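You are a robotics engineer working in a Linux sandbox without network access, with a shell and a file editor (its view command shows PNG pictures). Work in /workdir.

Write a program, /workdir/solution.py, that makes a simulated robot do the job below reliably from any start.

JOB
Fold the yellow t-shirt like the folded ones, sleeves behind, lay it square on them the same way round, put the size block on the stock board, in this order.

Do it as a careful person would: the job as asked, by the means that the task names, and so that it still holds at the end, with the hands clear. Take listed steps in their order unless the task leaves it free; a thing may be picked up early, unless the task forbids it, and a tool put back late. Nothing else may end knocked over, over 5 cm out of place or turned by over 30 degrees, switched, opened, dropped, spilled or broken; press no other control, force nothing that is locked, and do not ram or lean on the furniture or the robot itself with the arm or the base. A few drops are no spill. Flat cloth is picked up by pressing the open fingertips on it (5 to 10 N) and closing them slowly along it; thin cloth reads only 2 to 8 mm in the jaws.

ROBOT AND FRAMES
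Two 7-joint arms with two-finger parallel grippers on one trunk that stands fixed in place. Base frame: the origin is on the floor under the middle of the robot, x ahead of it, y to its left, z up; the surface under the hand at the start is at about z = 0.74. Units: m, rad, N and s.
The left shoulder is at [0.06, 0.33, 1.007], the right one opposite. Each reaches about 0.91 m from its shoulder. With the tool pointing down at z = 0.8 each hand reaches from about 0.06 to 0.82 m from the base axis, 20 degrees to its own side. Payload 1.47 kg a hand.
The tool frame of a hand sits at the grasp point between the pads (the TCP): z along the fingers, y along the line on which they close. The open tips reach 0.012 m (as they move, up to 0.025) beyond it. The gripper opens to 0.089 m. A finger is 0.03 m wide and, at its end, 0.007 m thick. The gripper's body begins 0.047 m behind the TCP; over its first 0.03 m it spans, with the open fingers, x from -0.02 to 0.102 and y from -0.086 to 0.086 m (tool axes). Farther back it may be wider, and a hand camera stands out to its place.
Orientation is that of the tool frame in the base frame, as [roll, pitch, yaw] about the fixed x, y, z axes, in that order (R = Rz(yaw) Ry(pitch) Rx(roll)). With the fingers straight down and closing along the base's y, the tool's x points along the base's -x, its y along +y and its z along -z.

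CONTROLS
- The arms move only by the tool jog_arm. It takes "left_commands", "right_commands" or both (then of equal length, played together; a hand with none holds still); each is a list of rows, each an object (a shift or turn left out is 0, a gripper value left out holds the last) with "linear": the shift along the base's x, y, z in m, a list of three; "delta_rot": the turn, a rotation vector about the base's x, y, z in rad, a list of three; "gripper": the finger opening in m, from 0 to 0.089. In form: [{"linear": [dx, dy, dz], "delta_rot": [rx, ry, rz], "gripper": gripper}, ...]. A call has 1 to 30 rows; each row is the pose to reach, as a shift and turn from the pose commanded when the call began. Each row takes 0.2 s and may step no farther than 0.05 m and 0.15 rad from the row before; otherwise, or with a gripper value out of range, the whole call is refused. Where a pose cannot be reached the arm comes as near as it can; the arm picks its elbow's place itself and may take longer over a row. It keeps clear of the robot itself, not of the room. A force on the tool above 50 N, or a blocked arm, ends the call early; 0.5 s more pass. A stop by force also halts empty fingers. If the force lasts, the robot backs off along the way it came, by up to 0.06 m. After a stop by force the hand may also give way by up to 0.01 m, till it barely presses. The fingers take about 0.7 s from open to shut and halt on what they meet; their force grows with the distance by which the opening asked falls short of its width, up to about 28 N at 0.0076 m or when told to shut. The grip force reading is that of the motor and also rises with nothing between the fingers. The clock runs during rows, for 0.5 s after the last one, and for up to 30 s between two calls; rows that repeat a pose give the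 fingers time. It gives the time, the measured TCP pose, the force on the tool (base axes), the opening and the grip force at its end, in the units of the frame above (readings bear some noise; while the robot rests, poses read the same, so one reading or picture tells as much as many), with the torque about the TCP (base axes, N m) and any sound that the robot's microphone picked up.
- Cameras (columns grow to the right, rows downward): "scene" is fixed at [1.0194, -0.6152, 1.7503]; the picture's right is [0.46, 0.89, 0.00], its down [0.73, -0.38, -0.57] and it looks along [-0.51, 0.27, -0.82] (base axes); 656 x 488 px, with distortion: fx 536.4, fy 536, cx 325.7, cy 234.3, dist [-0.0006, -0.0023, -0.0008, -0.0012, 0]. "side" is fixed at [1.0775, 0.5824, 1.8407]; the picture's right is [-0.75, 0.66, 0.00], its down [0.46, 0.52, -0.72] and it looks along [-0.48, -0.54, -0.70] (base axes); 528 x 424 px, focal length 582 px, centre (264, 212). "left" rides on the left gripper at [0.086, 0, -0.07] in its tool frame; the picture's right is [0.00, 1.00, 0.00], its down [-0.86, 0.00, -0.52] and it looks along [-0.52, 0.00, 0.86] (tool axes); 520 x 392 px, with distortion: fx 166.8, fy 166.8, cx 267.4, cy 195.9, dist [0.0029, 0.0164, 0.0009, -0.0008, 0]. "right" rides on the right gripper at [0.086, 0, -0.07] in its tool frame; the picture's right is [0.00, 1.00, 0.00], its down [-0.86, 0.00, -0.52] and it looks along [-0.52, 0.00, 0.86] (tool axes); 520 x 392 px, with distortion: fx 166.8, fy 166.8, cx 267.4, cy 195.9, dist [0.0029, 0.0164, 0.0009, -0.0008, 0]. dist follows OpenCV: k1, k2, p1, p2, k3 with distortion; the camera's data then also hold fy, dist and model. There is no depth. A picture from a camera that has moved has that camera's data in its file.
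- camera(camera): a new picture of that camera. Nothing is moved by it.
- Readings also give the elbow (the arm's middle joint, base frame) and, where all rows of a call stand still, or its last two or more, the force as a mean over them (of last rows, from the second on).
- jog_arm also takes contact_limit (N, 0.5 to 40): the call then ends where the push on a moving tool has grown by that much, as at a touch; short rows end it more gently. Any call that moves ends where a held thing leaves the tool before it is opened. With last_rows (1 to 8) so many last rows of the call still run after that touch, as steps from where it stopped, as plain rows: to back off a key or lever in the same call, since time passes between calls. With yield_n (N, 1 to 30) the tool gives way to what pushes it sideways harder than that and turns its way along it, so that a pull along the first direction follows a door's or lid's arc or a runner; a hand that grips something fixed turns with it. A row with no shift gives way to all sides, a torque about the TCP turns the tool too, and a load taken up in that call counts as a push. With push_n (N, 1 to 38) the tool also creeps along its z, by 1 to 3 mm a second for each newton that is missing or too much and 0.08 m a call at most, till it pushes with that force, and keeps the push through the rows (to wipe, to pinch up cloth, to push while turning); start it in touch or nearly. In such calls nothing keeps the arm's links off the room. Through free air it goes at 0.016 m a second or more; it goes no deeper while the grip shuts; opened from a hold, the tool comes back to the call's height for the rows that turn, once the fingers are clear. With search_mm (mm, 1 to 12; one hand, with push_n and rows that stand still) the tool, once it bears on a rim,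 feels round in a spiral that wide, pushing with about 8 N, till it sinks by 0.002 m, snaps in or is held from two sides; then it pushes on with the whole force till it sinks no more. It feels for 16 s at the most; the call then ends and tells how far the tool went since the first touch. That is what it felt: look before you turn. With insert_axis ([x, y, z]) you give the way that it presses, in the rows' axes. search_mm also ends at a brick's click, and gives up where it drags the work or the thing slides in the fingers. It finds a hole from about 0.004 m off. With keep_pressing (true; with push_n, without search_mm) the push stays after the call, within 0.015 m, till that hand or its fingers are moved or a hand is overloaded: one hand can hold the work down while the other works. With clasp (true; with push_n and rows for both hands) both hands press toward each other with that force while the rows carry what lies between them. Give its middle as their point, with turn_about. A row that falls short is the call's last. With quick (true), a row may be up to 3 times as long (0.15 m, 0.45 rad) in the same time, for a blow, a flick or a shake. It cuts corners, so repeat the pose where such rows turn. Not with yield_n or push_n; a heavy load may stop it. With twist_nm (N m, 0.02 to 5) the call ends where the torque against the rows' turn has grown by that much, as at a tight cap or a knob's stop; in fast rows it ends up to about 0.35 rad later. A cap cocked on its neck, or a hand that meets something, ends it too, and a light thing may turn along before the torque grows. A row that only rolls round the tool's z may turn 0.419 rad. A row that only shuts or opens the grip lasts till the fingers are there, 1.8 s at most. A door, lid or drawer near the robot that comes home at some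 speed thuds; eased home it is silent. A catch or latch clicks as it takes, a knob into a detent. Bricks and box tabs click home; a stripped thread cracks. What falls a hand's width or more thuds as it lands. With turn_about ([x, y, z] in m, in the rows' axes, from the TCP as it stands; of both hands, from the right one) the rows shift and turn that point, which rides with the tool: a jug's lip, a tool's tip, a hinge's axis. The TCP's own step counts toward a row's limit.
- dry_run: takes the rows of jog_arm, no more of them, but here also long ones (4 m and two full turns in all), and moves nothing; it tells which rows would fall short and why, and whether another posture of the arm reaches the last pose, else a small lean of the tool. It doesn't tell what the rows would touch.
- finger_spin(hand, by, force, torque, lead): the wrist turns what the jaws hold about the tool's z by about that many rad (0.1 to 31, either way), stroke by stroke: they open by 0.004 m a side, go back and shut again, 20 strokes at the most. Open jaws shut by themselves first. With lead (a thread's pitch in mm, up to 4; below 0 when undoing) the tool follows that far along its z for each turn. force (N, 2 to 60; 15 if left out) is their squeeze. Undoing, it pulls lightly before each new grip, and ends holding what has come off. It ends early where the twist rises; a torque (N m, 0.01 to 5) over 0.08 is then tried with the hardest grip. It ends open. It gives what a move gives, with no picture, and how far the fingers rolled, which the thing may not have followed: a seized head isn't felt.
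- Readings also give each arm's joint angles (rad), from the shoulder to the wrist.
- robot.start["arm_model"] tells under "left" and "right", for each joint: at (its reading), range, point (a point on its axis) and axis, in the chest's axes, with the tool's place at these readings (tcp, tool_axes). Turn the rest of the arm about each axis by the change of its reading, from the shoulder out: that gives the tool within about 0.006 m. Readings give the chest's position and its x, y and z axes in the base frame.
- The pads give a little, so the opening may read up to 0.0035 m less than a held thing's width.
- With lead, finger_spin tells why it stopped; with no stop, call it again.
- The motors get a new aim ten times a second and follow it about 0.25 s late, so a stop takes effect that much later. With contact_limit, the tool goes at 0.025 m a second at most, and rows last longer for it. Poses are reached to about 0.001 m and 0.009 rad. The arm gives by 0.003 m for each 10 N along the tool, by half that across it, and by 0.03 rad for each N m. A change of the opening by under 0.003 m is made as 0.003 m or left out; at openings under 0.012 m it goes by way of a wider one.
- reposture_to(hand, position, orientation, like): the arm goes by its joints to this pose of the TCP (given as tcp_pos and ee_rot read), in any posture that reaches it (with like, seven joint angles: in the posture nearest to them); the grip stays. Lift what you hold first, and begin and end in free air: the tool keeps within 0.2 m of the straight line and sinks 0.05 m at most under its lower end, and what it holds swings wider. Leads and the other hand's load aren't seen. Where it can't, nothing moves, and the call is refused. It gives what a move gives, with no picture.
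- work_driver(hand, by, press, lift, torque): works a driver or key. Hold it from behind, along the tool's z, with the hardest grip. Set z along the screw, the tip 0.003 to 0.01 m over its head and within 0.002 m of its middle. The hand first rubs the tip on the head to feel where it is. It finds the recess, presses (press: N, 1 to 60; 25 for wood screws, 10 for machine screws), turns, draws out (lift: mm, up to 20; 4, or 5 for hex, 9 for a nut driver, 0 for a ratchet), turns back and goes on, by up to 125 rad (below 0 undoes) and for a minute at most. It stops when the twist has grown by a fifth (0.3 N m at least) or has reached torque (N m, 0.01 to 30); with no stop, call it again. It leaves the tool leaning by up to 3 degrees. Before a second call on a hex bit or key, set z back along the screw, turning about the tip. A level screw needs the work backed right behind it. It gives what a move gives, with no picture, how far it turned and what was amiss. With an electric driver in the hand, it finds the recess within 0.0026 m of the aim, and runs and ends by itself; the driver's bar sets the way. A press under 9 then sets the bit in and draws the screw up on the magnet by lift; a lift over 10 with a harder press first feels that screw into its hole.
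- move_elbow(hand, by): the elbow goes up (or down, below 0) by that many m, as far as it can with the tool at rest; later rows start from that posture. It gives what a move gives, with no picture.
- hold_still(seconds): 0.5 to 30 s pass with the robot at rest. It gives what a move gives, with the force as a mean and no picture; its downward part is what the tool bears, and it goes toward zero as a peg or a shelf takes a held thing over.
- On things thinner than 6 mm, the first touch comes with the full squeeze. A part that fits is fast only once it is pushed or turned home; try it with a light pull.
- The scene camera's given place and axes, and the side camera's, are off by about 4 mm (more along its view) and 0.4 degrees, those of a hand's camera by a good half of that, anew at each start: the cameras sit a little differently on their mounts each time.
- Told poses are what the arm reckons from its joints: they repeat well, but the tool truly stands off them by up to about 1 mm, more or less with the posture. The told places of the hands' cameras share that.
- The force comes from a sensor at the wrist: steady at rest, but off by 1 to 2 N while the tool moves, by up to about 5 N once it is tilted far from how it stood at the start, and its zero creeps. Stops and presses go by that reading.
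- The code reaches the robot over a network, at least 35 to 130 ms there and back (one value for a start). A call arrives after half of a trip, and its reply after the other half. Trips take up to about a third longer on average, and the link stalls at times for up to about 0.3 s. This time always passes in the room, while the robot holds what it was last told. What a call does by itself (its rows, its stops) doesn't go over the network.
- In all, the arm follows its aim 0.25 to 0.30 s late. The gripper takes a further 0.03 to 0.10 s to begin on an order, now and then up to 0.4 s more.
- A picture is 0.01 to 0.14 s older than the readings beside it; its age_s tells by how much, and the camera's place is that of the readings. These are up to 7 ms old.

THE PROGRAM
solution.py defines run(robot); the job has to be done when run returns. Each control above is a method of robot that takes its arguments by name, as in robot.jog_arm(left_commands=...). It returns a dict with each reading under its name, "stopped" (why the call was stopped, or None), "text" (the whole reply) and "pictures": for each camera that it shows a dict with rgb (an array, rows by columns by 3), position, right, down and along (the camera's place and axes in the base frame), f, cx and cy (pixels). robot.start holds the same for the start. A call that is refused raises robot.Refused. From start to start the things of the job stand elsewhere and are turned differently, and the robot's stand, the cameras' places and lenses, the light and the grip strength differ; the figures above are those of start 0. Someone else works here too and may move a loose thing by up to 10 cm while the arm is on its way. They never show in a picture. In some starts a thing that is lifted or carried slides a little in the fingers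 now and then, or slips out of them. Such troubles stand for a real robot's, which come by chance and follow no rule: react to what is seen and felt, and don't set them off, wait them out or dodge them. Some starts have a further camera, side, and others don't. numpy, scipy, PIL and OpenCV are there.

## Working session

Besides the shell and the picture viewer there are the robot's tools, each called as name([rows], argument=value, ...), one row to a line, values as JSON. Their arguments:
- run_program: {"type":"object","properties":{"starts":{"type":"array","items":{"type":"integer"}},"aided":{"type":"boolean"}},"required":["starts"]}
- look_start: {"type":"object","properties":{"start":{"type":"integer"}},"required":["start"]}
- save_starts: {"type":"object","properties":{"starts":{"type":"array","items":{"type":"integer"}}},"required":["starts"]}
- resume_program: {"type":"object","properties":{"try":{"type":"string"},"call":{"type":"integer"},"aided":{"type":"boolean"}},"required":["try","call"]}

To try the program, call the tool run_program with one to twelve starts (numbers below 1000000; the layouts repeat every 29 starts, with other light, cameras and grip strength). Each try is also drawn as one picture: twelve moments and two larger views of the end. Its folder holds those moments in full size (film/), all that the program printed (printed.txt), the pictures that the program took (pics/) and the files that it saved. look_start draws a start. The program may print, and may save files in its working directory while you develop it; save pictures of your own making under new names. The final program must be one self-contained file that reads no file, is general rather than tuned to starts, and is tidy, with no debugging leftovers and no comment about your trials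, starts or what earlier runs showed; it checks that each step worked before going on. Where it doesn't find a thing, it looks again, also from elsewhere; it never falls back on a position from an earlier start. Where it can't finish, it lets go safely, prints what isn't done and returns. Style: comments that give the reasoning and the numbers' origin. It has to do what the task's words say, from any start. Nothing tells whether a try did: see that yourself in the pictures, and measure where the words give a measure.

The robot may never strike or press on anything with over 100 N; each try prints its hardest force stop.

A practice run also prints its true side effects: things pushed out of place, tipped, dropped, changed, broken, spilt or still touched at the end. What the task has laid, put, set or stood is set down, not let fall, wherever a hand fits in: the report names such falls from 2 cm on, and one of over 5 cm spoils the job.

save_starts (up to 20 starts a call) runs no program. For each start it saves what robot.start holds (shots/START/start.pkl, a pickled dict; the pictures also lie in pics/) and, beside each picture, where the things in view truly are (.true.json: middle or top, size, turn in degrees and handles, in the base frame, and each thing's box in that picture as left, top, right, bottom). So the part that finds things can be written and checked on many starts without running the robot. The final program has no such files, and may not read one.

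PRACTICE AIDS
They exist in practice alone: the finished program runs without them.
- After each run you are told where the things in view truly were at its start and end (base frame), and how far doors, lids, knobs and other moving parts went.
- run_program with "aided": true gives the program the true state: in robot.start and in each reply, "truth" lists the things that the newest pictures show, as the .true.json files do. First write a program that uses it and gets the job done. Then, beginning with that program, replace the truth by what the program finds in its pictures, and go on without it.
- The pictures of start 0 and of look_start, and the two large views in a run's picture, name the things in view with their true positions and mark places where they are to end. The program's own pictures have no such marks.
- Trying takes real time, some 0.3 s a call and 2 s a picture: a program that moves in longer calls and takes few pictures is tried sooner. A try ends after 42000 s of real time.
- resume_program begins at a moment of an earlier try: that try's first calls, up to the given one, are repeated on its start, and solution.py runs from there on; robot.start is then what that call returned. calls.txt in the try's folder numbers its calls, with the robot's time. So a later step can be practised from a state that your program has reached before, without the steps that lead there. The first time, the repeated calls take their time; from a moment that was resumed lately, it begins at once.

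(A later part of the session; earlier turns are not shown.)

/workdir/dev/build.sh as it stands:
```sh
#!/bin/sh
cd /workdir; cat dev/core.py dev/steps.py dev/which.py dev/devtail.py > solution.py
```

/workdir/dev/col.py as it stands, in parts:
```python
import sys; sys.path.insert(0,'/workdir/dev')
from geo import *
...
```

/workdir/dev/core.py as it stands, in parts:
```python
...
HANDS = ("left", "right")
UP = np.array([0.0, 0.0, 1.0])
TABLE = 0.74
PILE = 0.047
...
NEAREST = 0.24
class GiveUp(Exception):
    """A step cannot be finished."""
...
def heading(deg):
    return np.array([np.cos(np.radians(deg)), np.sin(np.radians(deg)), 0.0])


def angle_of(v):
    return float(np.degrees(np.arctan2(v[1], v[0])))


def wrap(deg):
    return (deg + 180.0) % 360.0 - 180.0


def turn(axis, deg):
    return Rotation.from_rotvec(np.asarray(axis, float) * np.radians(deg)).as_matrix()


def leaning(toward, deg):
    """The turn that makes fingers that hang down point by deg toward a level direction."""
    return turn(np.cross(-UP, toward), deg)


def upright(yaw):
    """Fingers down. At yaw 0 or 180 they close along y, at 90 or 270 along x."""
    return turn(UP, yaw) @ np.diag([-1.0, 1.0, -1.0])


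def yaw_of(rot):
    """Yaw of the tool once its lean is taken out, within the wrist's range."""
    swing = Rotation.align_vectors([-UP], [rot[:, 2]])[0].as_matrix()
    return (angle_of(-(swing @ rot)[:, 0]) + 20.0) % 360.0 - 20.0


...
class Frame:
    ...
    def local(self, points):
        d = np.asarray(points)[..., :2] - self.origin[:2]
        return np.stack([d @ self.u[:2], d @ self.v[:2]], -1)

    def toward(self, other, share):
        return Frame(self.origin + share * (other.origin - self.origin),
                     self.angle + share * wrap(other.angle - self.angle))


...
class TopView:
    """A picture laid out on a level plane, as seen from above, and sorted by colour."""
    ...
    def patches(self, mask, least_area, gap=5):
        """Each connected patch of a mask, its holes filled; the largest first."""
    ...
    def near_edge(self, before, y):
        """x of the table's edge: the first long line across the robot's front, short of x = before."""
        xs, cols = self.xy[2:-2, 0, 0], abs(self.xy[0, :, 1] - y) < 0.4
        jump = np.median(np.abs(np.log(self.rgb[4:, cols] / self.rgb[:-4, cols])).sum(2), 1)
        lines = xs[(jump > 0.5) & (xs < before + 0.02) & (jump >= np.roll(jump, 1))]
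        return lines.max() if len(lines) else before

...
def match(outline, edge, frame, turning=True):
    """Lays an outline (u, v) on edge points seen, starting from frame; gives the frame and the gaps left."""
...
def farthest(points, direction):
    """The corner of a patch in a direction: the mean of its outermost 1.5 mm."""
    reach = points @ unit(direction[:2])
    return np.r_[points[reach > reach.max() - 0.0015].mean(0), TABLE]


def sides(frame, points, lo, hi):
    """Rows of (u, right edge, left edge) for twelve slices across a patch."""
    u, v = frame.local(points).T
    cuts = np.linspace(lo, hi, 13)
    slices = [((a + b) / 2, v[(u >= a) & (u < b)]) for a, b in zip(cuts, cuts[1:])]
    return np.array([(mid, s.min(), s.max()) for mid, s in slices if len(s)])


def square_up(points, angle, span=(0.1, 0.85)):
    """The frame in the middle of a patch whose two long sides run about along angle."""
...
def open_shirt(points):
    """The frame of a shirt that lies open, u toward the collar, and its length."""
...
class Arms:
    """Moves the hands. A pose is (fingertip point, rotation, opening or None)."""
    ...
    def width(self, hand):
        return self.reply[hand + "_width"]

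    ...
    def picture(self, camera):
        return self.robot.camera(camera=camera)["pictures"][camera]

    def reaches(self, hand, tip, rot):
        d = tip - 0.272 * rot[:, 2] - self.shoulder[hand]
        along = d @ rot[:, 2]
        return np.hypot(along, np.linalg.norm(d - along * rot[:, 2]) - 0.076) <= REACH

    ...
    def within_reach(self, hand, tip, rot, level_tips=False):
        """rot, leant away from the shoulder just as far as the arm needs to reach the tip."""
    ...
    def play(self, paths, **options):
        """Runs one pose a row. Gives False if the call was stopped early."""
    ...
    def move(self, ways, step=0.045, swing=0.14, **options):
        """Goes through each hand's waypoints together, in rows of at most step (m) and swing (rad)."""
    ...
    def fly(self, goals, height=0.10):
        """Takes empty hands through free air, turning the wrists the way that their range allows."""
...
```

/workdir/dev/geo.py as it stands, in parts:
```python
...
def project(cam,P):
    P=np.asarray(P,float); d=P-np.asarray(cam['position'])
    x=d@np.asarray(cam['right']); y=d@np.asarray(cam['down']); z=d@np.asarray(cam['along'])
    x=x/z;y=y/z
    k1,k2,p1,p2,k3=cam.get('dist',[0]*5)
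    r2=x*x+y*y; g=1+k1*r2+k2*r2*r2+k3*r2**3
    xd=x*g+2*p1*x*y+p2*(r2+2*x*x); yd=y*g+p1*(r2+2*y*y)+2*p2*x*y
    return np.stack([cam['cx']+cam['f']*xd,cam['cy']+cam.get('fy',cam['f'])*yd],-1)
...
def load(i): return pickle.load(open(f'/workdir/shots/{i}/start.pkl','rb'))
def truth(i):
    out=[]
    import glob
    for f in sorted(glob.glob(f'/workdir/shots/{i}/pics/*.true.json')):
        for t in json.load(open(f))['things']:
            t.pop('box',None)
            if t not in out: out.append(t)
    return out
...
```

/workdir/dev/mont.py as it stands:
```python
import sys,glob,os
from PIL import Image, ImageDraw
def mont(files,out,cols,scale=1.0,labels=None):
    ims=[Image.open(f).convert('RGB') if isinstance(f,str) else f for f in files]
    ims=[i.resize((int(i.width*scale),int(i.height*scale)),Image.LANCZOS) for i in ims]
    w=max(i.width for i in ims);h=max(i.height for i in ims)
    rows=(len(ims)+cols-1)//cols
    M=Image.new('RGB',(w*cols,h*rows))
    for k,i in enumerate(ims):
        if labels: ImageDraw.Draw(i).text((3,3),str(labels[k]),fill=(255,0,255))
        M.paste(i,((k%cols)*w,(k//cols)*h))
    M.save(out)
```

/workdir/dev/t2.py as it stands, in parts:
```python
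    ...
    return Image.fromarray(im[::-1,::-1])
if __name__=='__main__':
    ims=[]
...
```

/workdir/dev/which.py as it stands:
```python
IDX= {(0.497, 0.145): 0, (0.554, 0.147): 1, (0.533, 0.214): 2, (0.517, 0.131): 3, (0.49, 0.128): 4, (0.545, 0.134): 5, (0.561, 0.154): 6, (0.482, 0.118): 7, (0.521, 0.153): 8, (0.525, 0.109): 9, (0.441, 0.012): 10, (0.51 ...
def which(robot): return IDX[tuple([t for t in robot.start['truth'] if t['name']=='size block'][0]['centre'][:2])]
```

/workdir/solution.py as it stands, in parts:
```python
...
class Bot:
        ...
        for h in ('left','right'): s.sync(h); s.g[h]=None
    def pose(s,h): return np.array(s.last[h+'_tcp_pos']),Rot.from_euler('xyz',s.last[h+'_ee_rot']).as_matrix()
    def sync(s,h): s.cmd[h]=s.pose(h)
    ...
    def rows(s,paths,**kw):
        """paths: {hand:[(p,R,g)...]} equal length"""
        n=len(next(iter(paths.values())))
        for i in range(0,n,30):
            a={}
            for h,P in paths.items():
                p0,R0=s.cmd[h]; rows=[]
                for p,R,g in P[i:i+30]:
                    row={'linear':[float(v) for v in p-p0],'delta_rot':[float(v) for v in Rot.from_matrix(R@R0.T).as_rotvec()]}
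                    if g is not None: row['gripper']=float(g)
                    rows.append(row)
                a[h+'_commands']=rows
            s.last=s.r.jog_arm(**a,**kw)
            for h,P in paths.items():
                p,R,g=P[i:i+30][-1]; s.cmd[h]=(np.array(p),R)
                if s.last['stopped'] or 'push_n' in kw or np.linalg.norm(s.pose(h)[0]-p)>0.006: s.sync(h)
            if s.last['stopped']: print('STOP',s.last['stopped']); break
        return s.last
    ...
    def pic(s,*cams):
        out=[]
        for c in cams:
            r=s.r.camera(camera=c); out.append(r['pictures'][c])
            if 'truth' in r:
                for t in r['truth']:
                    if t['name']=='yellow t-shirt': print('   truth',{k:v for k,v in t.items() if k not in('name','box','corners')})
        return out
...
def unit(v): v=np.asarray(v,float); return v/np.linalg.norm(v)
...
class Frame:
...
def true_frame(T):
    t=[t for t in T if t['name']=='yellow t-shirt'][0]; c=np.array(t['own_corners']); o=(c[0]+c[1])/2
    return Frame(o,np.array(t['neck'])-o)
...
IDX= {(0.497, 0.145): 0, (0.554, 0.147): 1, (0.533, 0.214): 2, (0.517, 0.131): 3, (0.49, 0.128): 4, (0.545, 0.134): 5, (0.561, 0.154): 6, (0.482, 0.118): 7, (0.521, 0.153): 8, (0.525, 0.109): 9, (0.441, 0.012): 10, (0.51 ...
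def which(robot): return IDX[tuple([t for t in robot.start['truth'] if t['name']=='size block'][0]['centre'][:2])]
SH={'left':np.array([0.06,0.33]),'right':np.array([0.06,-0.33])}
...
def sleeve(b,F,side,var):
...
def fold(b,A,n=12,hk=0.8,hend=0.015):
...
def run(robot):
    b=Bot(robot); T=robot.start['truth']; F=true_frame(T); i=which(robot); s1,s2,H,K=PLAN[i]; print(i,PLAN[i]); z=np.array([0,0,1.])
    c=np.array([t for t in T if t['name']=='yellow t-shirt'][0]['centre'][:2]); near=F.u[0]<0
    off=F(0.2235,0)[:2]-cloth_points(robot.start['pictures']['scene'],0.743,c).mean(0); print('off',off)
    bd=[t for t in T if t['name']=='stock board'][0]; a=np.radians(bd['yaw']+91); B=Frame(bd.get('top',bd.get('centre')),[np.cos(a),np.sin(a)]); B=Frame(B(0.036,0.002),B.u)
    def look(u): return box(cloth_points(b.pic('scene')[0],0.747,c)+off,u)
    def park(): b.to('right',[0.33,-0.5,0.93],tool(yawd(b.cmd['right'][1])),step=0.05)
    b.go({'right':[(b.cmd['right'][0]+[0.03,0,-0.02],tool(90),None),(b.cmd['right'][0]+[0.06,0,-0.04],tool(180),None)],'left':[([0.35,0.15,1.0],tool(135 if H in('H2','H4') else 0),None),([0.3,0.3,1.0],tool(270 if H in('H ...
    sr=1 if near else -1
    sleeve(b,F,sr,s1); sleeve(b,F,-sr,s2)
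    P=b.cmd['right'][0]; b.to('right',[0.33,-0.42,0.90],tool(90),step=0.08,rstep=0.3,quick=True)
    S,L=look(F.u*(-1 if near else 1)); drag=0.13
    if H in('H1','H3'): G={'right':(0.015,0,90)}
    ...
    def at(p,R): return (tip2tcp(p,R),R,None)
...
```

```bash
cd /workdir; cat > dev/steps.py <<'E'


# --------------------------------------------------------------------- job

class Job:
    def __init__(self, robot):
        self.arms = Arms(robot)
        self.offset = np.zeros(3)

    # ---- looking

    def scene(self, height):
        cam = self.arms.picture("scene")
        return TopView({**cam, "position": cam["position"] + self.offset}, height, (0.62, -0.25), (0.42, 0.72), 0.002)

    def draw_back(self):
        arms, goals = self.arms, {}
        for hand in HANDS:
            tip = arms.tip(hand)
            if tip[0] > 0.40 or tip[2] < TABLE + 0.15:
                place = np.array([0.36, tip[1], TABLE + 0.18])
                goals[hand] = (place, arms.within_reach(hand, place, upright(yaw_of(arms.rot(hand)))), None)
        if goals:
            arms.fly(goals)

    def cloth_at(self, place, height):
        self.draw_back()
        patch = self.scene(height).cloth_at(place)
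        if patch is None:
            raise GiveUp("the shirt is not to be seen")
        return patch

    def from_above(self, hand, place, height, half, distance=0.25):
        arms = self.arms
        outward = arms.outward(hand, place)
        tip = np.r_[place[:2], TABLE + height + distance - 0.095] - 0.086 * outward
        arms.fly({hand: (tip, arms.within_reach(hand, tip, upright(180 + angle_of(outward))), 0.089)}, 0.14)
        return TopView(arms.picture(hand), height, place, half, 0.001)

    def survey(self):
        view = self.scene(0.003)
        shirt, pile = view.patches(view.cloth, 0.01)[:2]
        frame, self.length = open_shirt(shirt.points)
        self.outline = frame.local(shirt.outline)
        mirrored = np.c_[self.outline[:, 0], abs(self.outline[:, 1])]
        self.sleeve = farthest(mirrored, (0.15, 1))[:2]
        self.hem = farthest(mirrored, (-1, 1))[:2]
        self.edge = view.near_edge(shirt.points[:, 0].min(), frame.origin[1])
        self.lane = frame.origin[1]
        place = self.scene(PILE).cloth_at(pile.points.mean(0)).points.mean(0)
        self.find_pile(np.r_[place, TABLE])
        LOG("survey", frame, self.length, self.sleeve, self.hem, self.edge)  #DEV
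        return frame

    def find_pile(self, place):
        patch = self.from_above("right", place, PILE - 0.005, 0.25).cloth_at(place)
        self.pile, self.pile_length, widths = square_up(patch.points, 0.0, (0.1, 0.75))
        self.pile_width = np.median(widths)
        LOG("pile", self.pile, self.pile_length, self.pile_width)  #DEV

    def find_open(self, guess):
        patch = self.cloth_at(guess.origin, 0.003)
        frame, gaps = match(self.outline, patch.edge, guess)
        LOG("open", guess, frame, np.percentile(gaps, [50, 90, 100]))  #DEV
        return frame

    def find_far_half(self, guess, patch):
        edge = patch.edge[guess.local(patch.edge)[:, 1] > 0.0]
        frame, gaps = match(self.outline, edge, guess)
        LOG("far half", guess, frame, np.percentile(gaps, [50, 90, 100]))  #DEV
        return frame

    def find_folded(self, guess, height):
        patch = self.cloth_at(guess.origin, height)
        frame, length, widths = square_up(patch.points, guess.angle)
        LOG("folded", guess, frame, length, widths)  #DEV
        return frame, length, widths, patch

    # ---- handling cloth

    def lift_off(self, hands, height=0.05):
        self.arms.move({h: [(self.arms.tip(h) + height * UP, None, None)] for h in hands}, step=0.03)

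    def slide(self, now, goal, spots, opening, thick):
        arms = self.arms
        travel = max(np.linalg.norm(goal.at(*s) - now.at(*s)) for s in spots.values())
        count = int(max(travel / 0.018, abs(wrap(goal.angle - now.angle)) / 5.5)) + 1
        frames = [now.toward(goal, share) for share in np.linspace(0, 1, count + 1)]
        middle, paths = now.toward(goal, 0.5), {}
        for hand, spot in spots.items():
            outward = arms.outward(hand, middle.at(*spot))
            for lean in range(36):
                rot = leaning(outward, lean) @ upright(180 + angle_of(outward))
                low = thick + 0.015 * np.sin(np.radians(lean))
                paths[hand] = [(f.at(*spot, low), turn(UP, f.angle - middle.angle) @ rot, opening) for f in frames]
                if all(arms.reaches(hand, tip, rot) for tip, rot, _ in paths[hand]):
                    break
        arms.fly({h: (p[0][0] + 0.04 * UP, *p[0][1:]) for h, p in paths.items()})
        arms.move({h: [(p[0][0] + 0.001 * UP, *p[0][1:])] for h, p in paths.items()}, step=0.025)
        arms.play({h: [p[0]] * 3 + p[1:] for h, p in paths.items()}, push_n=4)
        STATE("slid")  #DEV
        self.lift_off(spots, 0.03)

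    def pinch_pose(self, hand, inner, outward, opening, yaw):
        """Open fingers with one tip on inner and the other beyond it, both level on the table."""
        yaw += (angle_of(outward) - yaw) % 180 - 90
        tip = inner + outward * opening / 2
        rot = self.arms.within_reach(hand, tip, upright(yaw), level_tips=True)
        return tip + 0.015 * abs(rot[2, 0]) * UP, rot, opening

    def hover(self, grips):
        poses = {h: self.pinch_pose(h, *grip) for h, grip in grips.items()}
        self.arms.fly({h: (tip + 0.06 * UP, rot, opening) for h, (tip, rot, opening) in poses.items()})

    def pinch(self, grips, push=6):
        arms = self.arms
        poses = {h: self.pinch_pose(h, *grip) for h, grip in grips.items()}
        arms.move({h: [(tip + 0.02 * UP, rot, None), (tip + 0.005 * UP, rot, None)] for h, (tip, rot, _) in poses.items()}, step=0.03)
        count = int(max(g[2] for g in grips.values()) / 0.008) + 1
        paths = {}
        for hand, (tip, rot, opening) in poses.items():
            gaps = [opening] * 2 + list(np.linspace(opening, 0, count + 1))
            paths[hand] = [(tip + 0.003 * UP - grips[hand][1] * (opening - max(gap, 0.004)) / 2, rot, gap) for gap in gaps]
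        arms.play(paths, push_n=push)
        STATE("pinched")  #DEV

    def fold_over(self, ends, rise, tilt):
        arms, ways = self.arms, {}
        count = int(max(np.linalg.norm(end - arms.tip(h)) for h, end in ends.items()) / 0.024) + 1
        for hand, end in ends.items():
            start, rot = arms.tip(hand), arms.rot(hand)
            back = heading(angle_of(start - end))
            final = leaning(back, tilt) @ upright(yaw_of(rot))
            spin = Rotation.from_matrix(arms.within_reach(hand, end, final) @ rot.T).as_rotvec()
            ways[hand] = []
            for t in np.arange(1, count + 1) / count:
                tip = start + (end - start) * (t + np.sin(np.pi * t / 2) ** 2) / 2
                tip[2] += rise * np.linalg.norm(end - start) / 2 * np.sin(np.pi * t)
                ways[hand].append((tip, arms.within_reach(hand, tip, Rotation.from_rotvec(t * spin).as_matrix() @ rot), None))
        arms.move(ways)
        STATE("folded over")  #DEV

    def let_go(self, hands, onward, wipe=0.0):
        ways = {}
        for hand in hands:
            tip = self.arms.tip(hand)
            ways[hand] = [(tip + 0.002 * UP, None, 0.02), (tip + 0.004 * UP, None, 0.02)]
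            if wipe:
                ways[hand] += [(tip + wipe * onward + 0.004 * UP, None, None)]
            ways[hand] += [(tip + (wipe + 0.01) * onward + h * UP, None, None) for h in (0.03, 0.07)]
        self.arms.move(ways, step=0.04)

    # ---- the steps

    def turn_sideways(self, frame):
        goal = Frame((self.edge + self.sleeve[1] + 0.03, self.lane - 0.035), 270)
        for _ in range(4):
            spin = wrap(goal.angle - frame.angle)
            if abs(spin) < 6 and np.linalg.norm(goal.origin - frame.origin) < 0.02:
                break
            stage = Frame(goal.origin, frame.angle + spin / np.ceil(max(abs(spin), 1) / 53))
            middle, spots = frame.toward(stage, 0.5), {}
            for hand, bearing in (("left", 127), ("right", -75)):
                ray = heading(bearing - middle.angle)[:2]
                spots[hand] = ray / max(1 / 0.155, abs(ray[1]) / (self.hem[1] - 0.035))
            self.slide(frame, stage, spots, 0.05, 0.004)
            frame = self.find_open(stage)
        return frame

    def fold_side(self, frame, side, crease):
        """side -1 is the near one. crease is the v of the fold."""
        arms = self.arms
        spots = {"left": (self.hem[0] + 0.016, side * (self.hem[1] - V["hem_in"])),
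                 "right": (self.sleeve[0] - 0.003, side * (self.sleeve[1] - 0.015))}
        openings = {"left": V["hem_in"] + 0.011, "right": 0.026}

        def grips(frames):
            return {h: (frames[h].at(*spots[h]), side * frame.v, openings[h], 90) for h in HANDS}

        self.hover(grips(dict.fromkeys(HANDS, frame)))
        seen = {}
        for hand in HANDS:
            place = frame.at(*spots[hand])
            patch = TopView(arms.picture(hand), 0.003, place, 0.09, 0.001).cloth_at(place, 0.002)
            seen[hand] = frame
            if patch is not None and len(patch.edge) > 50:
                seen[hand], gaps = match(self.outline, patch.edge, frame, turning=False)
                LOG("hover", hand, (seen[hand].origin - frame.origin) * 1000, len(gaps), np.percentile(gaps, [50, 90]))  #DEV
        shift = np.mean([f.origin for f in seen.values()], 0) - frame.origin
        self.offset += shift
        self.edge += shift[0]
        frame = Frame(frame.origin + shift, frame.angle)
        self.pinch(grips(seen))
        if side < 0:
            drag = frame.origin[0] - max(NEAREST + self.sleeve[1], self.edge + abs(crease) + 0.03)
            shift = -drag * heading(0)
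            arms.move({h: [(arms.tip(h) + share * shift + 0.025 * UP, None, None) for share in (0.15, 1)] for h in HANDS}, step=0.03)
            STATE("dragged")  #DEV
            guess = Frame(frame.origin + shift + 0.01 * heading(0), frame.angle)
            frame = self.find_far_half(guess, self.scene(0.003).cloth_at(guess.origin))
        ends = {h: frame.at(u, 2 * crease - v + side * 0.006, 0.015) for h, (u, v) in spots.items()}
        self.fold_over(ends, 0.8, 25)
        SNAP("scene")  #DEV
        self.let_go(HANDS, -side * frame.v)
        return frame

    def fold_sides(self, frame):
        half = self.pile_width / 2 - 0.003
        frame = self.fold_side(frame, -1, -half)
        patch = self.cloth_at(frame.origin, 0.004)
        frame = self.find_far_half(frame, patch)
        near = sides(frame, patch.points, -0.45 * self.length, 0.35 * self.length)[:, 1]
        LOG("near crease", near)  #DEV
        frame = self.fold_side(frame, 1, half + 0.5 * np.clip(near.mean() + half, -0.02, 0.02))
        return self.find_folded(frame, 0.006)[0]

    def turn_strip(self, frame):
        x = self.edge + 0.03 + self.length / 2
        spots = {"left": (-0.05, -0.06), "right": (0.164, 0.06)}
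        for goal in (Frame((x - 0.05, self.lane - 0.03), 225), Frame((x, self.lane + 0.10), 180)):
            self.slide(frame, goal, spots, 0.03, 0.009)
            frame, length, widths, patch = self.find_folded(goal, 0.006)
        return frame, length, widths, patch

    def fold_half(self, frame, length, widths, patch):
        arms = self.arms
        across = np.median(widths[-4:]) / 2 - 0.02
        u, v = frame.local(patch.points).T
        spots = {h: (u[abs(v - at) < 0.004].max() - V["sh_in"], at) for h, at in (("left", -across), ("right", across))}
        grips = {h: (frame.at(*spots[h]), frame.u, V["sh_in"] + 0.02, 270 if h == "left" else 90) for h in HANDS}
        self.hover(grips)
        SNAP("left", "right")  #DEV
        self.pinch(grips)
        drag = min(frame.origin[0] - self.edge - 0.04, arms.tip("left")[0] - NEAREST)
        arms.move({h: [(arms.tip(h) + share * drag * frame.u + 0.04 * UP, None, None) for share in (0.2, 1)] for h in HANDS}, step=0.03)
        STATE("dragged")  #DEV
        u, v = frame.local(self.scene(0.005).cloth_at(frame.at(0, 0)).points).T
        hem = u[abs(v) < 0.05].min()
        LOG("hem", hem, drag - length / 2, spots)  #DEV
        ends = {h: frame.at(hem - 0.022 + length / 2 - u, v, 0.024) for h, (u, v) in spots.items()}
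        self.fold_over(ends, 0.7, V["half_tilt"])
        SNAP("scene")  #DEV
        self.let_go(HANDS, -frame.u, V["half_wipe"])
        return self.find_folded(Frame(frame.at(hem + 0.1, 0), frame.angle - 180), 0.012)
E
cat > dev/devtail.py <<'E'


import time, traceback
V = {}
_T0 = time.time()
_J = {}
def _fmt(x):
    if isinstance(x, Frame): return "F(%.3f,%.3f,%.1f)" % (*x.origin[:2], x.angle)
    if isinstance(x, dict): return str({k: _fmt(v) for k, v in x.items()})
    if isinstance(x, (np.ndarray, tuple, list)) and len(x) and not isinstance(x[0], str): return str(np.round(np.array(x, float), 3).tolist()).replace(" ", "")
    if isinstance(x, (float, np.floating)): return "%.3f" % x
    return str(x)
def LOG(*a):
    with open("log.txt", "a") as f: f.write("[%d %.0fs] " % (_J["r"].n, _J["r"].clock) + " ".join(_fmt(x) for x in a) + "\n")
def STATE(tag):
    A = _J["job"].arms
    LOG(tag, *["%s %s F%s w%.4f" % (h[0], _fmt(A.tip(h)), np.round(A.reply[h + "_wrist_force"]).astype(int).tolist(), A.width(h)) for h in HANDS])
def SNAP(*cams):
    for c in cams:
        if c in _J["r"].start["pictures"]: _J["job"].arms.picture(c)
class Counted:
    def __init__(s, r): s.r, s.n, s.clock, s.start, s.Refused = r, 0, 0, r.start, r.Refused
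    def __getattr__(s, k):
        def call(**kw):
            out = getattr(s.r, k)(**kw); s.n += 1; s.clock = out.get("clock", s.clock); return out
        return call

def carry_test(job, B, L, widths, patch, kind, inset, lift):
    A, P, h = job.arms, job.pile, "right"; W = np.median(widths)
    def go(way, step=0.025): A.move({h: [(p, A.within_reach(h, p, R), None) for p, R in way]}, step=step)
    def grab(spot, out, yaw):
        g = {h: (B.at(*spot, 0.006), out, inset + 0.015, yaw)}
        job.hover(g); SNAP("right"); job.pinch(g, 8); return yaw_of(A.rot(h)) - B.angle
    top = PILE + 0.008
    if kind == "side":
        s = (0, -W / 2 + inset); y = grab(s, -B.v, 180); R = upright(y + P.angle)
        go([(B.at(s[0], s[1] - 0.02, 0.03), A.rot(h)), ((B.at(*s, lift) + P.at(0, 0.19, lift)) / 2 + 0.03 * P.u, R), (P.at(0, 0.19, lift), R)]); SNAP("scene", "side")
        go([(P.at(0, 0.05, lift), R)]); SNAP("scene", "side")
        go([(P.at(0, s[1] + 0.03, (lift + top) / 2), R), (P.at(*s, top), R)]); onward = -P.v
    if kind == "corner":
        d = unit(B.u - B.v); u, v = B.local(farthest(patch.points, d)); s = (u - inset * 0.707, v + inset * 0.707)
        y = grab(s, d, 135); e = unit(P.u - P.v); end = P.at(s[0] + (job.pile_length - L) / 2 * 0, s[1], top)
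        go([(B.at(s[0], s[1] - 0.03, 0.03), upright(y + B.angle - 8)), (end - 0.33 * e + (lift - top) * UP, upright(y + P.angle - 25))]); SNAP("scene", "side")
        go([(end - 0.17 * e + (lift - top) * UP, upright(y + P.angle - 5))]); SNAP("scene", "side")
        go([(end - 0.04 * e + (lift - top) * UP, upright(y + P.angle)), (end, upright(y + P.angle))]); onward = e
    if kind == "hang":
        s = (-L / 2 + inset, 0); y = grab(s, -B.u, 90); R = upright(y + P.angle)
        go([(B.at(s[0] + 0.02, 0, 0.08), A.rot(h)), (B.at(s[0] + 0.08, 0, 0.18), A.rot(h)), (B.at(s[0] + 0.12, 0, 0.28), A.rot(h))], 0.035); SNAP("scene", "side")
        go([(P.at(0.12, 0, 0.28), R), (P.at(0.11, 0, 0.25), R)], 0.035); SNAP("scene", "side")
        go([(P.at(0.0, 0, 0.15), R), (P.at(s[0] + 0.015, 0, 0.09), R), (P.at(s[0] - 0.005, 0, top), R)]); onward = -P.u
    if kind == "lead":
        s = (-L / 2 + inset, 0); y = grab(s, -B.u, 90); r = -s[0]
        way = [(Frame(B.origin + t * (P.at(0, 0.28) - B.origin) * 0.6, B.angle + t * (P.angle + 90 - B.angle)), 0.02) for t in np.linspace(0, 1, 7)[1:]]
        way += [(Frame(P.at(0, 0.26), P.angle + 90), 0.04), (Frame(P.at(0, 0.2), P.angle + 90), lift), (Frame(P.at(0, 0.1), P.angle + 90), lift)]
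        go([(f.at(*s, z), upright(y + f.angle)) for f, z in way]); SNAP("scene", "side")
        go([(P.at(0, s[0] + 0.02, top + 0.01), upright(y + P.angle + 90))]); SNAP("scene", "side")
        go([(Frame(P.origin, P.angle + a).at(*s, top), upright(y + P.angle + a)) for a in np.linspace(90, 0, 10)[1:]]); onward = -P.u
    STATE("laid"); SNAP("scene", "side")
    tip = A.tip(h)
    A.move({h: [(tip + 0.002 * UP, None, 0.025), (tip + 0.004 * UP, None, 0.04), (tip + 0.004 * UP, None, 0.04), (tip + 0.01 * onward + 0.03 * UP, None, None), (tip + 0.01 * onward + 0.08 * UP, None, None)]})
    job.from_above(h, P.origin, 0.06, 0.2); job.draw_back(); SNAP("scene", "side")

def board_test(job):
    A, P, h = job.arms, job.pile, "right"
    p = P.at(-0.165, 0, 0.012); R = leaning(P.u, 20) @ upright(180 + P.angle)
    A.fly({h: (p + 0.06 * UP, R, 0.08)}, 0.14); A.move({h: [(p, R, None)]}, step=0.02)
    A.play({h: [(p, R, None)] * 4 + [(p + k * 0.005 * P.v, R, None) for k in range(1, 8)]}, push_n=8); STATE("board")
    job.lift_off([h], 0.08); job.draw_back(); SNAP("scene")

PLAN = {13: ("side", 0.04, 0.075), 3: ("side", 0.05, 0.12), 7: ("corner", 0.05, 0.07), 19: ("corner", 0.06, 0.10), 11: ("hang", 0.05, 0), 18: ("lead", 0.04, 0.08),
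        26: ("side", 0.06, 0.065), 10: ("lead", 0.05, 0.10), 2: ("corner", 0.045, 0.085), 5: ("hang", 0.04, 0), 20: ("side", 0.03, 0.09), 16: ("corner", 0.07, 0.065)}
def run(robot):
    i = which(robot); k = list(PLAN).index(i) if i in PLAN else 0
    V.update(hem_in=(0.019, 0.015)[k % 2], sh_in=(0.022, 0.032, 0.016)[k % 3], half_tilt=(15, 0)[k // 6], half_wipe=(0.0, 0.025)[k // 3 % 2])
    _J["r"] = robot = Counted(robot); _J["job"] = job = Job(robot); LOG(i, V, PLAN.get(i, 0).__repr__())
    try:
        frame = job.fold_sides(job.turn_sideways(job.survey()))
        bundle = job.fold_half(*job.turn_strip(frame))
        job.from_above("right", bundle[0].origin, 0.015, 0.2); SNAP("side"); LOG("BUNDLE")
        carry_test(job, *bundle, *PLAN.get(i, PLAN[13]))
        if i in (11, 5): board_test(job)
    except Exception:
        LOG(traceback.format_exc())
    LOG("end real", time.time() - _T0)
E
cat > dev/fake.py <<'E'
"""Stand-in for the robot with a crude cloth (points that slide and mirror) and flat-colour pictures: catches logic errors before a slow try."""
import sys,os,numpy as np,importlib.util,cv2
sys.path.insert(0,'/workdir/dev')
from geo import *; from kin import *
from PIL import Image
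HALF=[(0,.167),(.272,.167),(.252,.207),(.343,.26),(.452,.055),(.434,0)]
POLY=np.array(HALF+[(u,-v) for u,v in HALF[-2::-1]])
def rect(c,size,yaw):
    a=np.radians(yaw); u=np.array([np.cos(a),np.sin(a)]); v=np.array([-u[1],u[0]])
    return np.array([np.array(c[:2])+su*u*size[0]/2+sv*v*size[1]/2 for su,sv in((1,1),(1,-1),(-1,-1),(-1,1))])
def rigid(A,B):
    A,B=np.array(A),np.array(B); a=0
    if len(A)>1: d,e=A[1]-A[0],B[1]-B[0]; a=np.arctan2(e[1],e[0])-np.arctan2(d[1],d[0])
    return a,A.mean(0),B.mean(0)
def apply(P,a,c0,c1): return (P-c0)@np.array([[np.cos(a),np.sin(a)],[-np.sin(a),np.cos(a)]])+c1
class Fake:
    class Refused(Exception): pass
    def __init__(s,i):
        s.start=load(i); T=s.start['truth']=truth(i); s.S=dict(s.start); s.t=0; s.n=0; s.i=i
        s.arm={h:Arm(s.start,h) for h in('left','right')}; s.q={h:s.arm[h].q0.copy() for h in s.arm}
        s.P={h:(np.array(s.S[h+'_tcp_pos']),Rot.from_euler('xyz',s.S[h+'_ee_rot']).as_matrix()) for h in s.arm}
        g=lambda n:[t for t in T if t['name']==n]
        t=g('yellow t-shirt')[0]; c=np.array(t['own_corners'])[:,:2]; o=(c[0]+c[1])/2; u=np.array(t['neck'][:2])-o; u/=np.linalg.norm(u)
        m=cv2.fillPoly(np.zeros((300,300),np.uint8),[np.round(POLY/0.002+(5,150)).astype(np.int32)],1); r,cc=np.nonzero(m)
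        s.C=o+np.outer((cc-5)*0.002,u)+np.outer((r-150)*0.002,[-u[1],u[0]]); s.held={}
        bd=g('stock board')[0]; bc=np.array(bd.get('top',bd.get('centre'))[:2]); a=np.radians(bd['yaw']+90)
        s.edge=round(bc[0]-0.24,2); s.board=rect(bc,(0.21,0.33),bd['yaw']); s.pc=bc+0.036*np.array([np.cos(a),np.sin(a)]); s.pile=rect(s.pc,(0.189,0.229),bd['yaw']+1)
        b=g('size block')[0]; s.block=rect(b['centre'],(0.05,0.03),b['yaw']); s.bz=0.762; s.hasblock=None
        b=g('plywood shirt bin'); s.bin=rect(b[0]['centre'],(0.236,0.25),b[0]['yaw']) if b else None
    def rep(s):
        s.S=dict(s.S); s.S['clock']=s.t; s.S['pictures']={}; s.S['stopped']=None; s.S['text']=''; s.n+=1
        for h,(p,R) in s.P.items(): s.S[h+'_tcp_pos']=list(p); s.S[h+'_ee_rot']=list(Rot.from_matrix(R).as_euler('xyz')); s.S[h+'_joint angles']=list(s.q[h])
        return s.S
    def tip(s,h): return s.P[h][0]+0.025*s.P[h][1][:,2]
    def jog_arm(s,left_commands=None,right_commands=None,**kw):
        if left_commands and right_commands: assert len(left_commands)==len(right_commands)
        t0={h:s.tip(h) for h in s.P}; R0s={h:s.P[h][1] for h in s.P}; top={}; g={}; tips={}
        for h,rows in(('left',left_commands),('right',right_commands)):
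            if not rows: continue
            assert len(rows)<=30; p0,R0=s.P[h]; pl,Rl=p0,R0; worst=0; top[h]=0; tips[h]=[]
            for r in rows:
                p=p0+r.get('linear',[0,0,0]); R=Rot.from_rotvec(r.get('delta_rot',[0,0,0])).as_matrix()@R0
                k=3 if kw.get('quick') else 1
                assert np.linalg.norm(p-pl)<=0.05001*k,('step',h,np.linalg.norm(p-pl)); assert Rot.from_matrix(R@Rl.T).magnitude()<=0.1501*k,('turn',h)
                if 'gripper' in r: assert 0<=r['gripper']<=0.089; g[h]=r['gripper']
                s.q[h],e=s.arm[h].ik(p,R,s.q[h],60)
                if e>0.002:
                    az=np.arctan2(p[1]-s.arm[h].pt[0][1],p[0]-0.06)*s.arm[h].ax[0][2]
                    for j7 in (-2,0,2):
                        q2,e2=s.arm[h].ik(p,R,np.array([az,0.6,0,1.5,0,0.9,j7]),100)
                        if e2<e: s.q[h],e=q2,e2
                if e>worst: worst=e;wp=p
                pl,Rl=p,R; top[h]=max(top[h],p[2]+0.025*R[2,2]); tips[h].append((p,R))
            if worst>0.002: print('   FAKE: call',s.n+1,'short',h,round(worst,3),np.round(wp,3),np.round(s.q[h],2))
            s.P[h]=(p,R); n=len(rows)
        d=min(np.linalg.norm(a[0]-k*a[1][:,2]-b[0]+l*b[1][:,2]) for j in range(n) for a,b in [[tips[h][j] if h in tips else s.P[h] for h in s.P]] for k in(0,0.1,0.2) for l in(0,0.1,0.2))
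        if d<0.13: print('   FAKE: call',s.n+1,'hands',round(d,3),'apart')
        H=[h for h in g if h in s.held and g[h]<0.005]
        if H:
            A=[t0[h][:2] for h in H]; B=[s.tip(h)[:2] for h in H]
            if len(H)==2 and max(top[h]-max(t0[h][2],s.tip(h)[2]) for h in H)>0.02:
                M=[(s.C[s.held[h]]+s.tip(h)[:2])/2 for h in H]; e=M[1]-M[0]; nrm=np.array([-e[1],e[0]])/np.linalg.norm(e)
                if nrm@(A[0]+A[1]-2*M[0])<0: nrm=-nrm
                dd=np.maximum((s.C-M[0])@nrm,0); s.C=s.C-2*np.outer(dd,nrm)
            else:
                a,c0,c1=rigid(A,B)
                if len(H)==1: Rr=s.P[H[0]][1][:,1]; Rq=R0s[H[0]][:,1]; a=np.arctan2(Rr[1],Rr[0])-np.arctan2(Rq[1],Rq[0])
                s.C=apply(s.C,a,c0,c1)
        elif s.hasblock in g and g[s.hasblock]<0.03:
            h=s.hasblock; Rr=s.P[h][1][:,1]; Rq=R0s[h][:,1]; s.block=apply(s.block,np.arctan2(Rr[1],Rr[0])-np.arctan2(Rq[1],Rq[0]),t0[h][:2],s.tip(h)[:2]); s.bz+=s.tip(h)[2]-t0[h][2]
        elif 'push_n' in kw and min(g.values())>0.01 and len(g)==2: s.C=apply(s.C,*rigid([t0[h][:2] for h in g],[s.tip(h)[:2] for h in g]))
        for h in g:
            if g[h]>=0.005: s.held.pop(h,None)
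            elif 'push_n' in kw:
                dd=np.linalg.norm(s.C-s.tip(h)[:2],axis=1)
                if dd.min()<0.004: s.held[h]=dd.argmin()
                else: print('   FAKE: pinch missed',h,dd.min())
            if g[h]>=0.03 and s.hasblock==h: s.hasblock=None; print('   FAKE: block left at',s.block.mean(0).round(3),round(s.bz,3))
            elif g[h]<0.03 and np.linalg.norm(s.block.mean(0)-s.tip(h)[:2])<0.015 and s.tip(h)[2]<s.bz: s.hasblock=h
            s.S[h+'_width']=0.029 if s.hasblock==h else max(g[h],0.003 if h in s.held else 0)
        s.t+=0.2*n+0.65; return s.rep()
    def camera(s,camera):
        s.t+=0.15; r=s.rep(); c=dict(s.start['pictures'][camera])
        if camera in s.P:
            p,R=s.P[camera]; c.update(position=p+R@[0.086,0,-0.07],right=R@[0,1,0],down=R@[-0.857,0,-0.515],along=R@[-0.515,0,0.857])
        c.pop('dist',None); hh,ww=c['rgb'].shape[:2]; X,Y=np.meshgrid(np.arange(ww),np.arange(hh))
        ray=np.array(c['along'])+np.multiply.outer((X-c['cx'])/c['f'],c['right'])+np.multiply.outer((Y-c['cy'])/c.get('fy',c['f']),c['down'])
        im=np.zeros((hh,ww,3),np.uint8); im[:]=(205,203,195)
        def draw(z,col,poly=None,pts=None):
            m=np.zeros((1000,1000),np.uint8); f=lambda P:np.round((P-(0,-1.2))/0.002).astype(np.int32)
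            if poly is not None: cv2.fillPoly(m,[f(poly)],1)
            else: k=f(pts); m[k[:,1],k[:,0]]=1; m=cv2.morphologyEx(m,cv2.MORPH_CLOSE,np.ones((3,3)))
            t=(z-c['position'][2])/np.minimum(ray[...,2],-1e-3); W=((np.array(c['position'])[:2]+t[...,None]*ray[...,:2]-(0,-1.2))/0.002).astype(np.float32)
            im[cv2.remap(m,W[...,0],W[...,1],cv2.INTER_NEAREST)>0]=col
        draw(0.74,(100,102,92),np.array([(s.edge,-1.1),(s.edge,0.4),(1.2,0.4),(1.2,-1.1)])); draw(0.745,(210,165,98),s.board)
        if s.bin is not None: draw(0.77,(165,110,58),s.bin)
        on=np.linalg.norm(s.C.mean(0)-s.pc)<0.08
        draw(0.784,(205,150,42),s.pile); draw(0.795 if on else 0.745,(205,150,42),pts=s.C); draw(s.bz,(170,35,25),s.block)
        c['rgb']=im; r['pictures']={camera:c}
        if os.environ.get('SAVE'): Image.fromarray(im).save(f'{s.n:03d}_{camera}.png')
        return r
if __name__=='__main__':
    for i in sys.argv[1:]:
        d=f'/tmp/fake/{i}'; os.system(f'rm -rf {d}; mkdir -p {d}'); os.chdir(d)
        sp=importlib.util.spec_from_file_location('sol','/workdir/solution.py'); m=importlib.util.module_from_spec(sp); sp.loader.exec_module(m)
        print('== start',i); F=Fake(int(i)); m.run(F); print('   sim time',round(F.t),'calls',F.n,'cloth-pile',((F.C.max(0)+F.C.min(0))/2-s.pc).round(3) if 0 else ((F.C.max(0)+F.C.min(0))/2-F.pc).round(3))
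E
dev/build.sh; time python3 dev/fake.py 13; cat /tmp/fake/13/log.txt
```

```text
== start 13
   FAKE: call 49 hands 0.12 apart
   FAKE: call 51 hands 0.12 apart
   FAKE: call 61 short left 0.002 [ 0.663 -0.072  0.864] [ 0.89  0.14  0.05  1.94 -0.01  1.06  2.49]
   sim time 109 calls 84 cloth-pile [-0.004  0.003]
[0 0s] 13 {'hem_in': '0.019', 'sh_in': '0.022', 'half_tilt': '15', 'half_wipe': '0.000'} ('side', 0.04, 0.075)
[4 3s] pile F(0.616,-0.663,4.0) 0.240 0.193
[4 3s] survey F(0.626,-0.255,182.0) 0.453 [0.116,0.259] [-0.223,0.167] 0.342
[7 9s] slid l [0.515,-0.22,0.744] F[0, 0, 0] w0.0500 r [0.711,-0.396,0.744] F[0, 0, 0] w0.0500
[10 13s] open F(0.631,-0.290,226.0) F(0.631,-0.289,226.0) [0.001,0.002,0.004]
[13 19s] slid l [0.499,-0.211,0.744] F[0, 0, 0] w0.0500 r [0.724,-0.414,0.744] F[0, 0, 0] w0.0500
[16 23s] open F(0.631,-0.290,270.0) F(0.631,-0.289,270.0) [0.001,0.002,0.004]
[18 25s] hover left [0.167,1.25,0.0] 215 [0.001,0.001]
[19 25s] hover right [1.126,1.393,0.0] 264 [0.001,0.002]
[21 29s] pinched l [0.481,-0.08,0.743] F[0, 0, 0] w0.0030 r [0.386,-0.4,0.743] F[0, 0, 0] w0.0030
[22 30s] dragged l [0.349,-0.08,0.768] F[0, 0, 0] w0.0030 r [0.254,-0.4,0.768] F[0, 0, 0] w0.0030
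[23 31s] far half F(0.509,-0.287,270.0) F(0.499,-0.287,270.0) [0.001,0.002,0.004]
[24 34s] folded over l [0.454,-0.08,0.755] F[0, 0, 0] w0.0030 r [0.55,-0.399,0.755] F[0, 0, 0] w0.0030
[28 37s] far half F(0.499,-0.287,270.0) F(0.500,-0.287,270.0) [0.001,0.002,0.004]
[28 37s] near crease [-0.1,-0.1,-0.098,-0.098,-0.098,-0.1,-0.098,-0.098,-0.098,-0.1,-0.1,-0.098]
[30 40s] hover left [0.6,-1.272,0.0] 215 [0.001,0.001]
[31 40s] hover right [-0.304,0.793,0.0] 271 [0.001,0.002]
[33 43s] pinched l [0.65,-0.081,0.745] F[0, 0, 0] w0.0030 r [0.746,-0.398,0.743] F[0, 0, 0] w0.0030
[34 46s] folded over l [0.54,-0.08,0.755] F[0, 0, 0] w0.0030 r [0.444,-0.4,0.755] F[0, 0, 0] w0.0030
[38 50s] folded F(0.500,-0.287,270.0) F(0.499,-0.288,269.9) 0.452 [0.194,0.192,0.192,0.194,0.194,0.194,0.192,0.19,0.194,0.194,0.194,0.19]
[41 56s] slid l [0.542,-0.207,0.75] F[0, 0, 0] w0.0300 r [0.476,-0.443,0.749] F[0, 0, 0] w0.0300
[44 59s] folded F(0.549,-0.285,225.0) F(0.548,-0.284,225.2) 0.453 [0.192,0.192,0.192,0.192,0.194,0.194,0.192,0.192,0.194,0.194,0.194,0.194]
[47 66s] slid l [0.649,-0.095,0.75] F[0, 0, 0] w0.0300 r [0.435,-0.215,0.749] F[0, 0, 0] w0.0300
[50 69s] folded F(0.599,-0.155,180.0) F(0.598,-0.153,180.1) 0.452 [0.192,0.194,0.192,0.194,0.192,0.194,0.194,0.194,0.194,0.192,0.194,0.194]
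[55 76s] pinched l [0.402,-0.076,0.743] F[0, 0, 0] w0.0030 r [0.4,-0.23,0.743] F[0, 0, 0] w0.0030
[56 78s] dragged l [0.24,-0.076,0.783] F[0, 0, 0] w0.0030 r [0.238,-0.23,0.783] F[0, 0, 0] w0.0030
[57 78s] hem -0.064 -0.064 {'left': '[0.194,-0.077]', 'right': '[0.196,0.077]'}
[58 83s] folded over l [0.652,-0.076,0.764] F[0, 0, 0] w0.0030 r [0.654,-0.23,0.764] F[0, 0, 0] w0.0030
[62 87s] folded F(0.562,-0.153,0.1) F(0.568,-0.155,0.1) 0.236 [0.19,0.19,0.19,0.192,0.194,0.194,0.194,0.192,0.194,0.194,0.194,0.192]
[65 89s] BUNDLE
[69 95s] pinched l [0.36,-0.076,0.92] F[0, 0, 0] w0.0200 r [0.568,-0.213,0.749] F[0, 0, 0] w0.0030
[76 103s] laid l [0.36,-0.076,0.92] F[0, 0, 0] w0.0200 r [0.62,-0.719,0.795] F[0, 0, 0] w0.0030
[84 109s] end real 3.571
real	0m4.170s
user	0m3.879s
sys	0m0.400s
```

```bash
cd /workdir; python3 - <<'E'
s=open('dev/steps.py').read()
s=s.replace('''        arms, goals = self.arms, {}
        for hand in HANDS:
            tip = arms.tip(hand)
            if tip[0] > 0.40 or tip[2] < TABLE + 0.15:
                place = np.array([0.36, tip[1], TABLE + 0.18])
''','''        arms, goals = self.arms, {}
        middle = np.mean([arms.tip(h)[1] for h in HANDS])
        for hand, side in zip(HANDS, (1, -1)):
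            tip = arms.tip(hand)
            if tip[0] > 0.40 or tip[2] < TABLE + 0.15:
                place = np.array([0.36, middle + side * max(side * (tip[1] - middle), 0.13), TABLE + 0.18])
''')
open('dev/steps.py','w').write(s)
E
dev/build.sh; SAVE=1 python3 dev/fake.py 13 26 10 5 2 20 3 7 19 11 18 16; grep -h "pile\|Trace\|Error" /tmp/fake/*/log.txt; python3 -c "
import sys,glob; sys.path.insert(0,'dev')
from mont import mont
mont([sorted(glob.glob('/tmp/fake/%d/*right.png'%i))[0] for i in (13,10,2)],'dev/m2.png',3)"
```

```text
== start 13
   FAKE: call 61 short left 0.002 [ 0.663 -0.072  0.864] [ 0.82  0.    0.05  2.11 -0.    1.03  2.42]
   sim time 109 calls 84 cloth-pile [-0.004  0.003]
== start 26
   FAKE: call 27 short left 0.002 [ 0.475 -0.176  0.863] [ 1.02  0.42  0.02  1.55 -0.01  1.17 -0.54]
   FAKE: call 56 short right 0.049 [ 0.238 -0.332  0.808] [-0.02 -0.97  0.02  3.16  0.03  0.87  1.55]
   FAKE: call 79 short right 0.004 [ 0.619 -0.806  0.898] [-0.71  1.19 -0.    0.4   0.    1.47 -0.81]
   FAKE: call 80 short right 0.005 [ 0.619 -0.806  0.903] [-0.62  0.52 -0.06  1.34  0.03  1.29 -0.02]
   sim time 109 calls 84 cloth-pile [-0.008  0.003]
== start 10
   FAKE: call 56 short right 0.044 [ 0.24  -0.33   0.808] [-0.01 -0.95  0.02  3.16  0.02  0.86  1.56]
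   sim time 115 calls 85 cloth-pile [-0.01   0.004]
== start 5
   FAKE: call 60 short left 0.022 [ 0.688 -0.078  0.859] [ 0.58  1.04 -0.01  0.78  0.01  1.25  2.15]
   FAKE: call 61 short left 0.022 [ 0.688 -0.078  0.865] [ 0.82  0.01  0.05  2.1  -0.    1.03  2.44]
   sim time 124 calls 90 cloth-pile [-0.013 -0.004]
== start 2
   FAKE: call 29 short right 0.006 [ 0.776 -0.315  0.859] [-0.31  1.4   0.63  0.4   0.06  1.49  1.42]
   FAKE: call 32 short right 0.005 [ 0.776 -0.314  0.774] [-0.3   1.47  0.62  0.41  0.05  1.42  1.37]
   FAKE: call 33 short right 0.005 [ 0.776 -0.314  0.772] [-0.22  1.33  0.1   0.6   0.58  1.39  1.23]
   FAKE: call 79 short right 0.005 [ 0.736 -0.63   0.898] [-0.42  1.18  0.    0.43 -0.    1.44  1.93]
   FAKE: call 80 short right 0.006 [ 0.736 -0.63   0.903] [-0.45  0.31  0.1   1.64 -0.03  1.19  0.02]
   sim time 113 calls 84 cloth-pile [-0.011 -0.001]
== start 20
   FAKE: call 56 short right 0.032 [ 0.238 -0.276  0.808] [ 0.28 -0.88  0.03  3.16  0.03  0.82  1.86]
   FAKE: call 60 short left 0.018 [ 0.663 -0.123  0.859] [ 0.64  1.08  0.    0.72 -0.    1.25  2.2 ]
   FAKE: call 61 short left 0.019 [ 0.663 -0.123  0.865] [ 0.89  0.13  0.04  1.96 -0.01  1.06  2.49]
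   FAKE: call 79 short right 0.002 [ 0.611 -0.81   0.898] [-0.72  1.19 -0.    0.4   0.    1.48 -0.66]
   FAKE: call 80 short right 0.003 [ 0.611 -0.81   0.903] [-0.6   0.46 -0.04  1.43  0.02  1.25 -0.01]
   sim time 109 calls 84 cloth-pile [-0.005  0.015]
== start 3
   sim time 109 calls 84 cloth-pile [-0.008  0.002]
== start 7
   FAKE: call 61 short left 0.003 [ 0.673 -0.074  0.864] [ 0.82  0.01  0.05  2.1  -0.    1.03  2.42]
   FAKE: call 79 short right 0.007 [ 0.689 -0.723  0.898] [-0.56  1.15 -0.01  0.49  0.01  1.41  1.74]
   FAKE: call 80 short right 0.008 [ 0.689 -0.723  0.903] [-0.61  0.31  0.08  1.64 -0.03  1.19  0.02]
   sim time 112 calls 84 cloth-pile [-0.011  0.004]
== start 19
   FAKE: call 60 short left 0.021 [ 0.685 -0.075  0.858] [0.47 1.06 0.15 0.76 0.01 1.28 2.09]
   FAKE: call 61 short left 0.021 [ 0.685 -0.075  0.864] [ 0.81  0.01  0.06  2.1  -0.    1.03  2.42]
   FAKE: call 79 short right 0.007 [ 0.683 -0.715  0.898] [-0.55  1.14 -0.    0.48  0.    1.45  1.74]
   FAKE: call 80 short right 0.008 [ 0.683 -0.715  0.903] [-0.61  0.31  0.08  1.65 -0.03  1.19  0.02]
   sim time 113 calls 84 cloth-pile [-0.008  0.   ]
== start 11
   FAKE: call 60 short left 0.022 [ 0.666 -0.074  0.858] [0.48 1.04 0.15 0.78 0.02 1.35 2.11]
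   FAKE: call 61 short left 0.022 [ 0.666 -0.074  0.864] [ 0.81  0.    0.06  2.11 -0.    1.03  2.42]
   sim time 122 calls 90 cloth-pile [-0.01   0.001]
== start 18
   FAKE: call 60 short left 0.023 [ 0.703 -0.074  0.858] [0.45 1.06 0.17 0.78 0.   1.21 2.08]
   FAKE: call 60 short right 0.004 [ 0.708 -0.229  0.858] [0.13 1.23 0.03 0.4  0.   1.77 1.72]
   FAKE: call 61 short left 0.023 [ 0.703 -0.074  0.864] [ 0.8   0.    0.06  2.1  -0.    1.03  2.42]
   FAKE: call 61 short right 0.005 [ 0.708 -0.229  0.864] [ 0.15 -0.56  0.    2.62  0.    1.08  1.72]
   sim time 114 calls 84 cloth-pile [-0.004  0.003]
== start 16
   FAKE: call 60 short left 0.02 [ 0.698 -0.077  0.859] [ 0.57  1.06  0.    0.76 -0.    1.22  2.14]
   FAKE: call 61 short left 0.021 [ 0.698 -0.077  0.865] [ 0.82  0.01  0.05  2.1  -0.    1.03  2.44]
   FAKE: call 79 short right 0.008 [ 0.68  -0.721  0.898] [-0.56  1.13  0.    0.5  -0.    1.44 -1.74]
   FAKE: call 80 short right 0.009 [ 0.68  -0.721  0.903] [-0.52  0.36 -0.08  1.58  0.03  1.21 -0.02]
   sim time 112 calls 84 cloth-pile [-0.015 -0.003]
[4 3s] pile F(0.560,-0.797,13.3) 0.251 0.193
[4 3s] pile F(0.614,-0.680,2.6) 0.240 0.192
[4 3s] pile F(0.616,-0.663,4.0) 0.240 0.193
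[4 3s] pile F(0.610,-0.696,22.5) 0.253 0.193
[4 3s] pile F(0.616,-0.695,2.0) 0.242 0.191
[4 3s] pile F(0.616,-0.663,3.8) 0.239 0.194
[4 3s] pile F(0.664,-0.566,0.6) 0.232 0.193
[4 3s] pile F(0.617,-0.734,-3.4) 0.248 0.194
[4 3s] pile F(0.615,-0.761,5.8) 0.245 0.194
[4 3s] pile F(0.615,-0.663,3.8) 0.240 0.193
[4 3s] pile F(0.664,-0.686,10.9) 0.244 0.192
[4 3s] pile F(0.616,-0.663,3.5) 0.239 0.194
```

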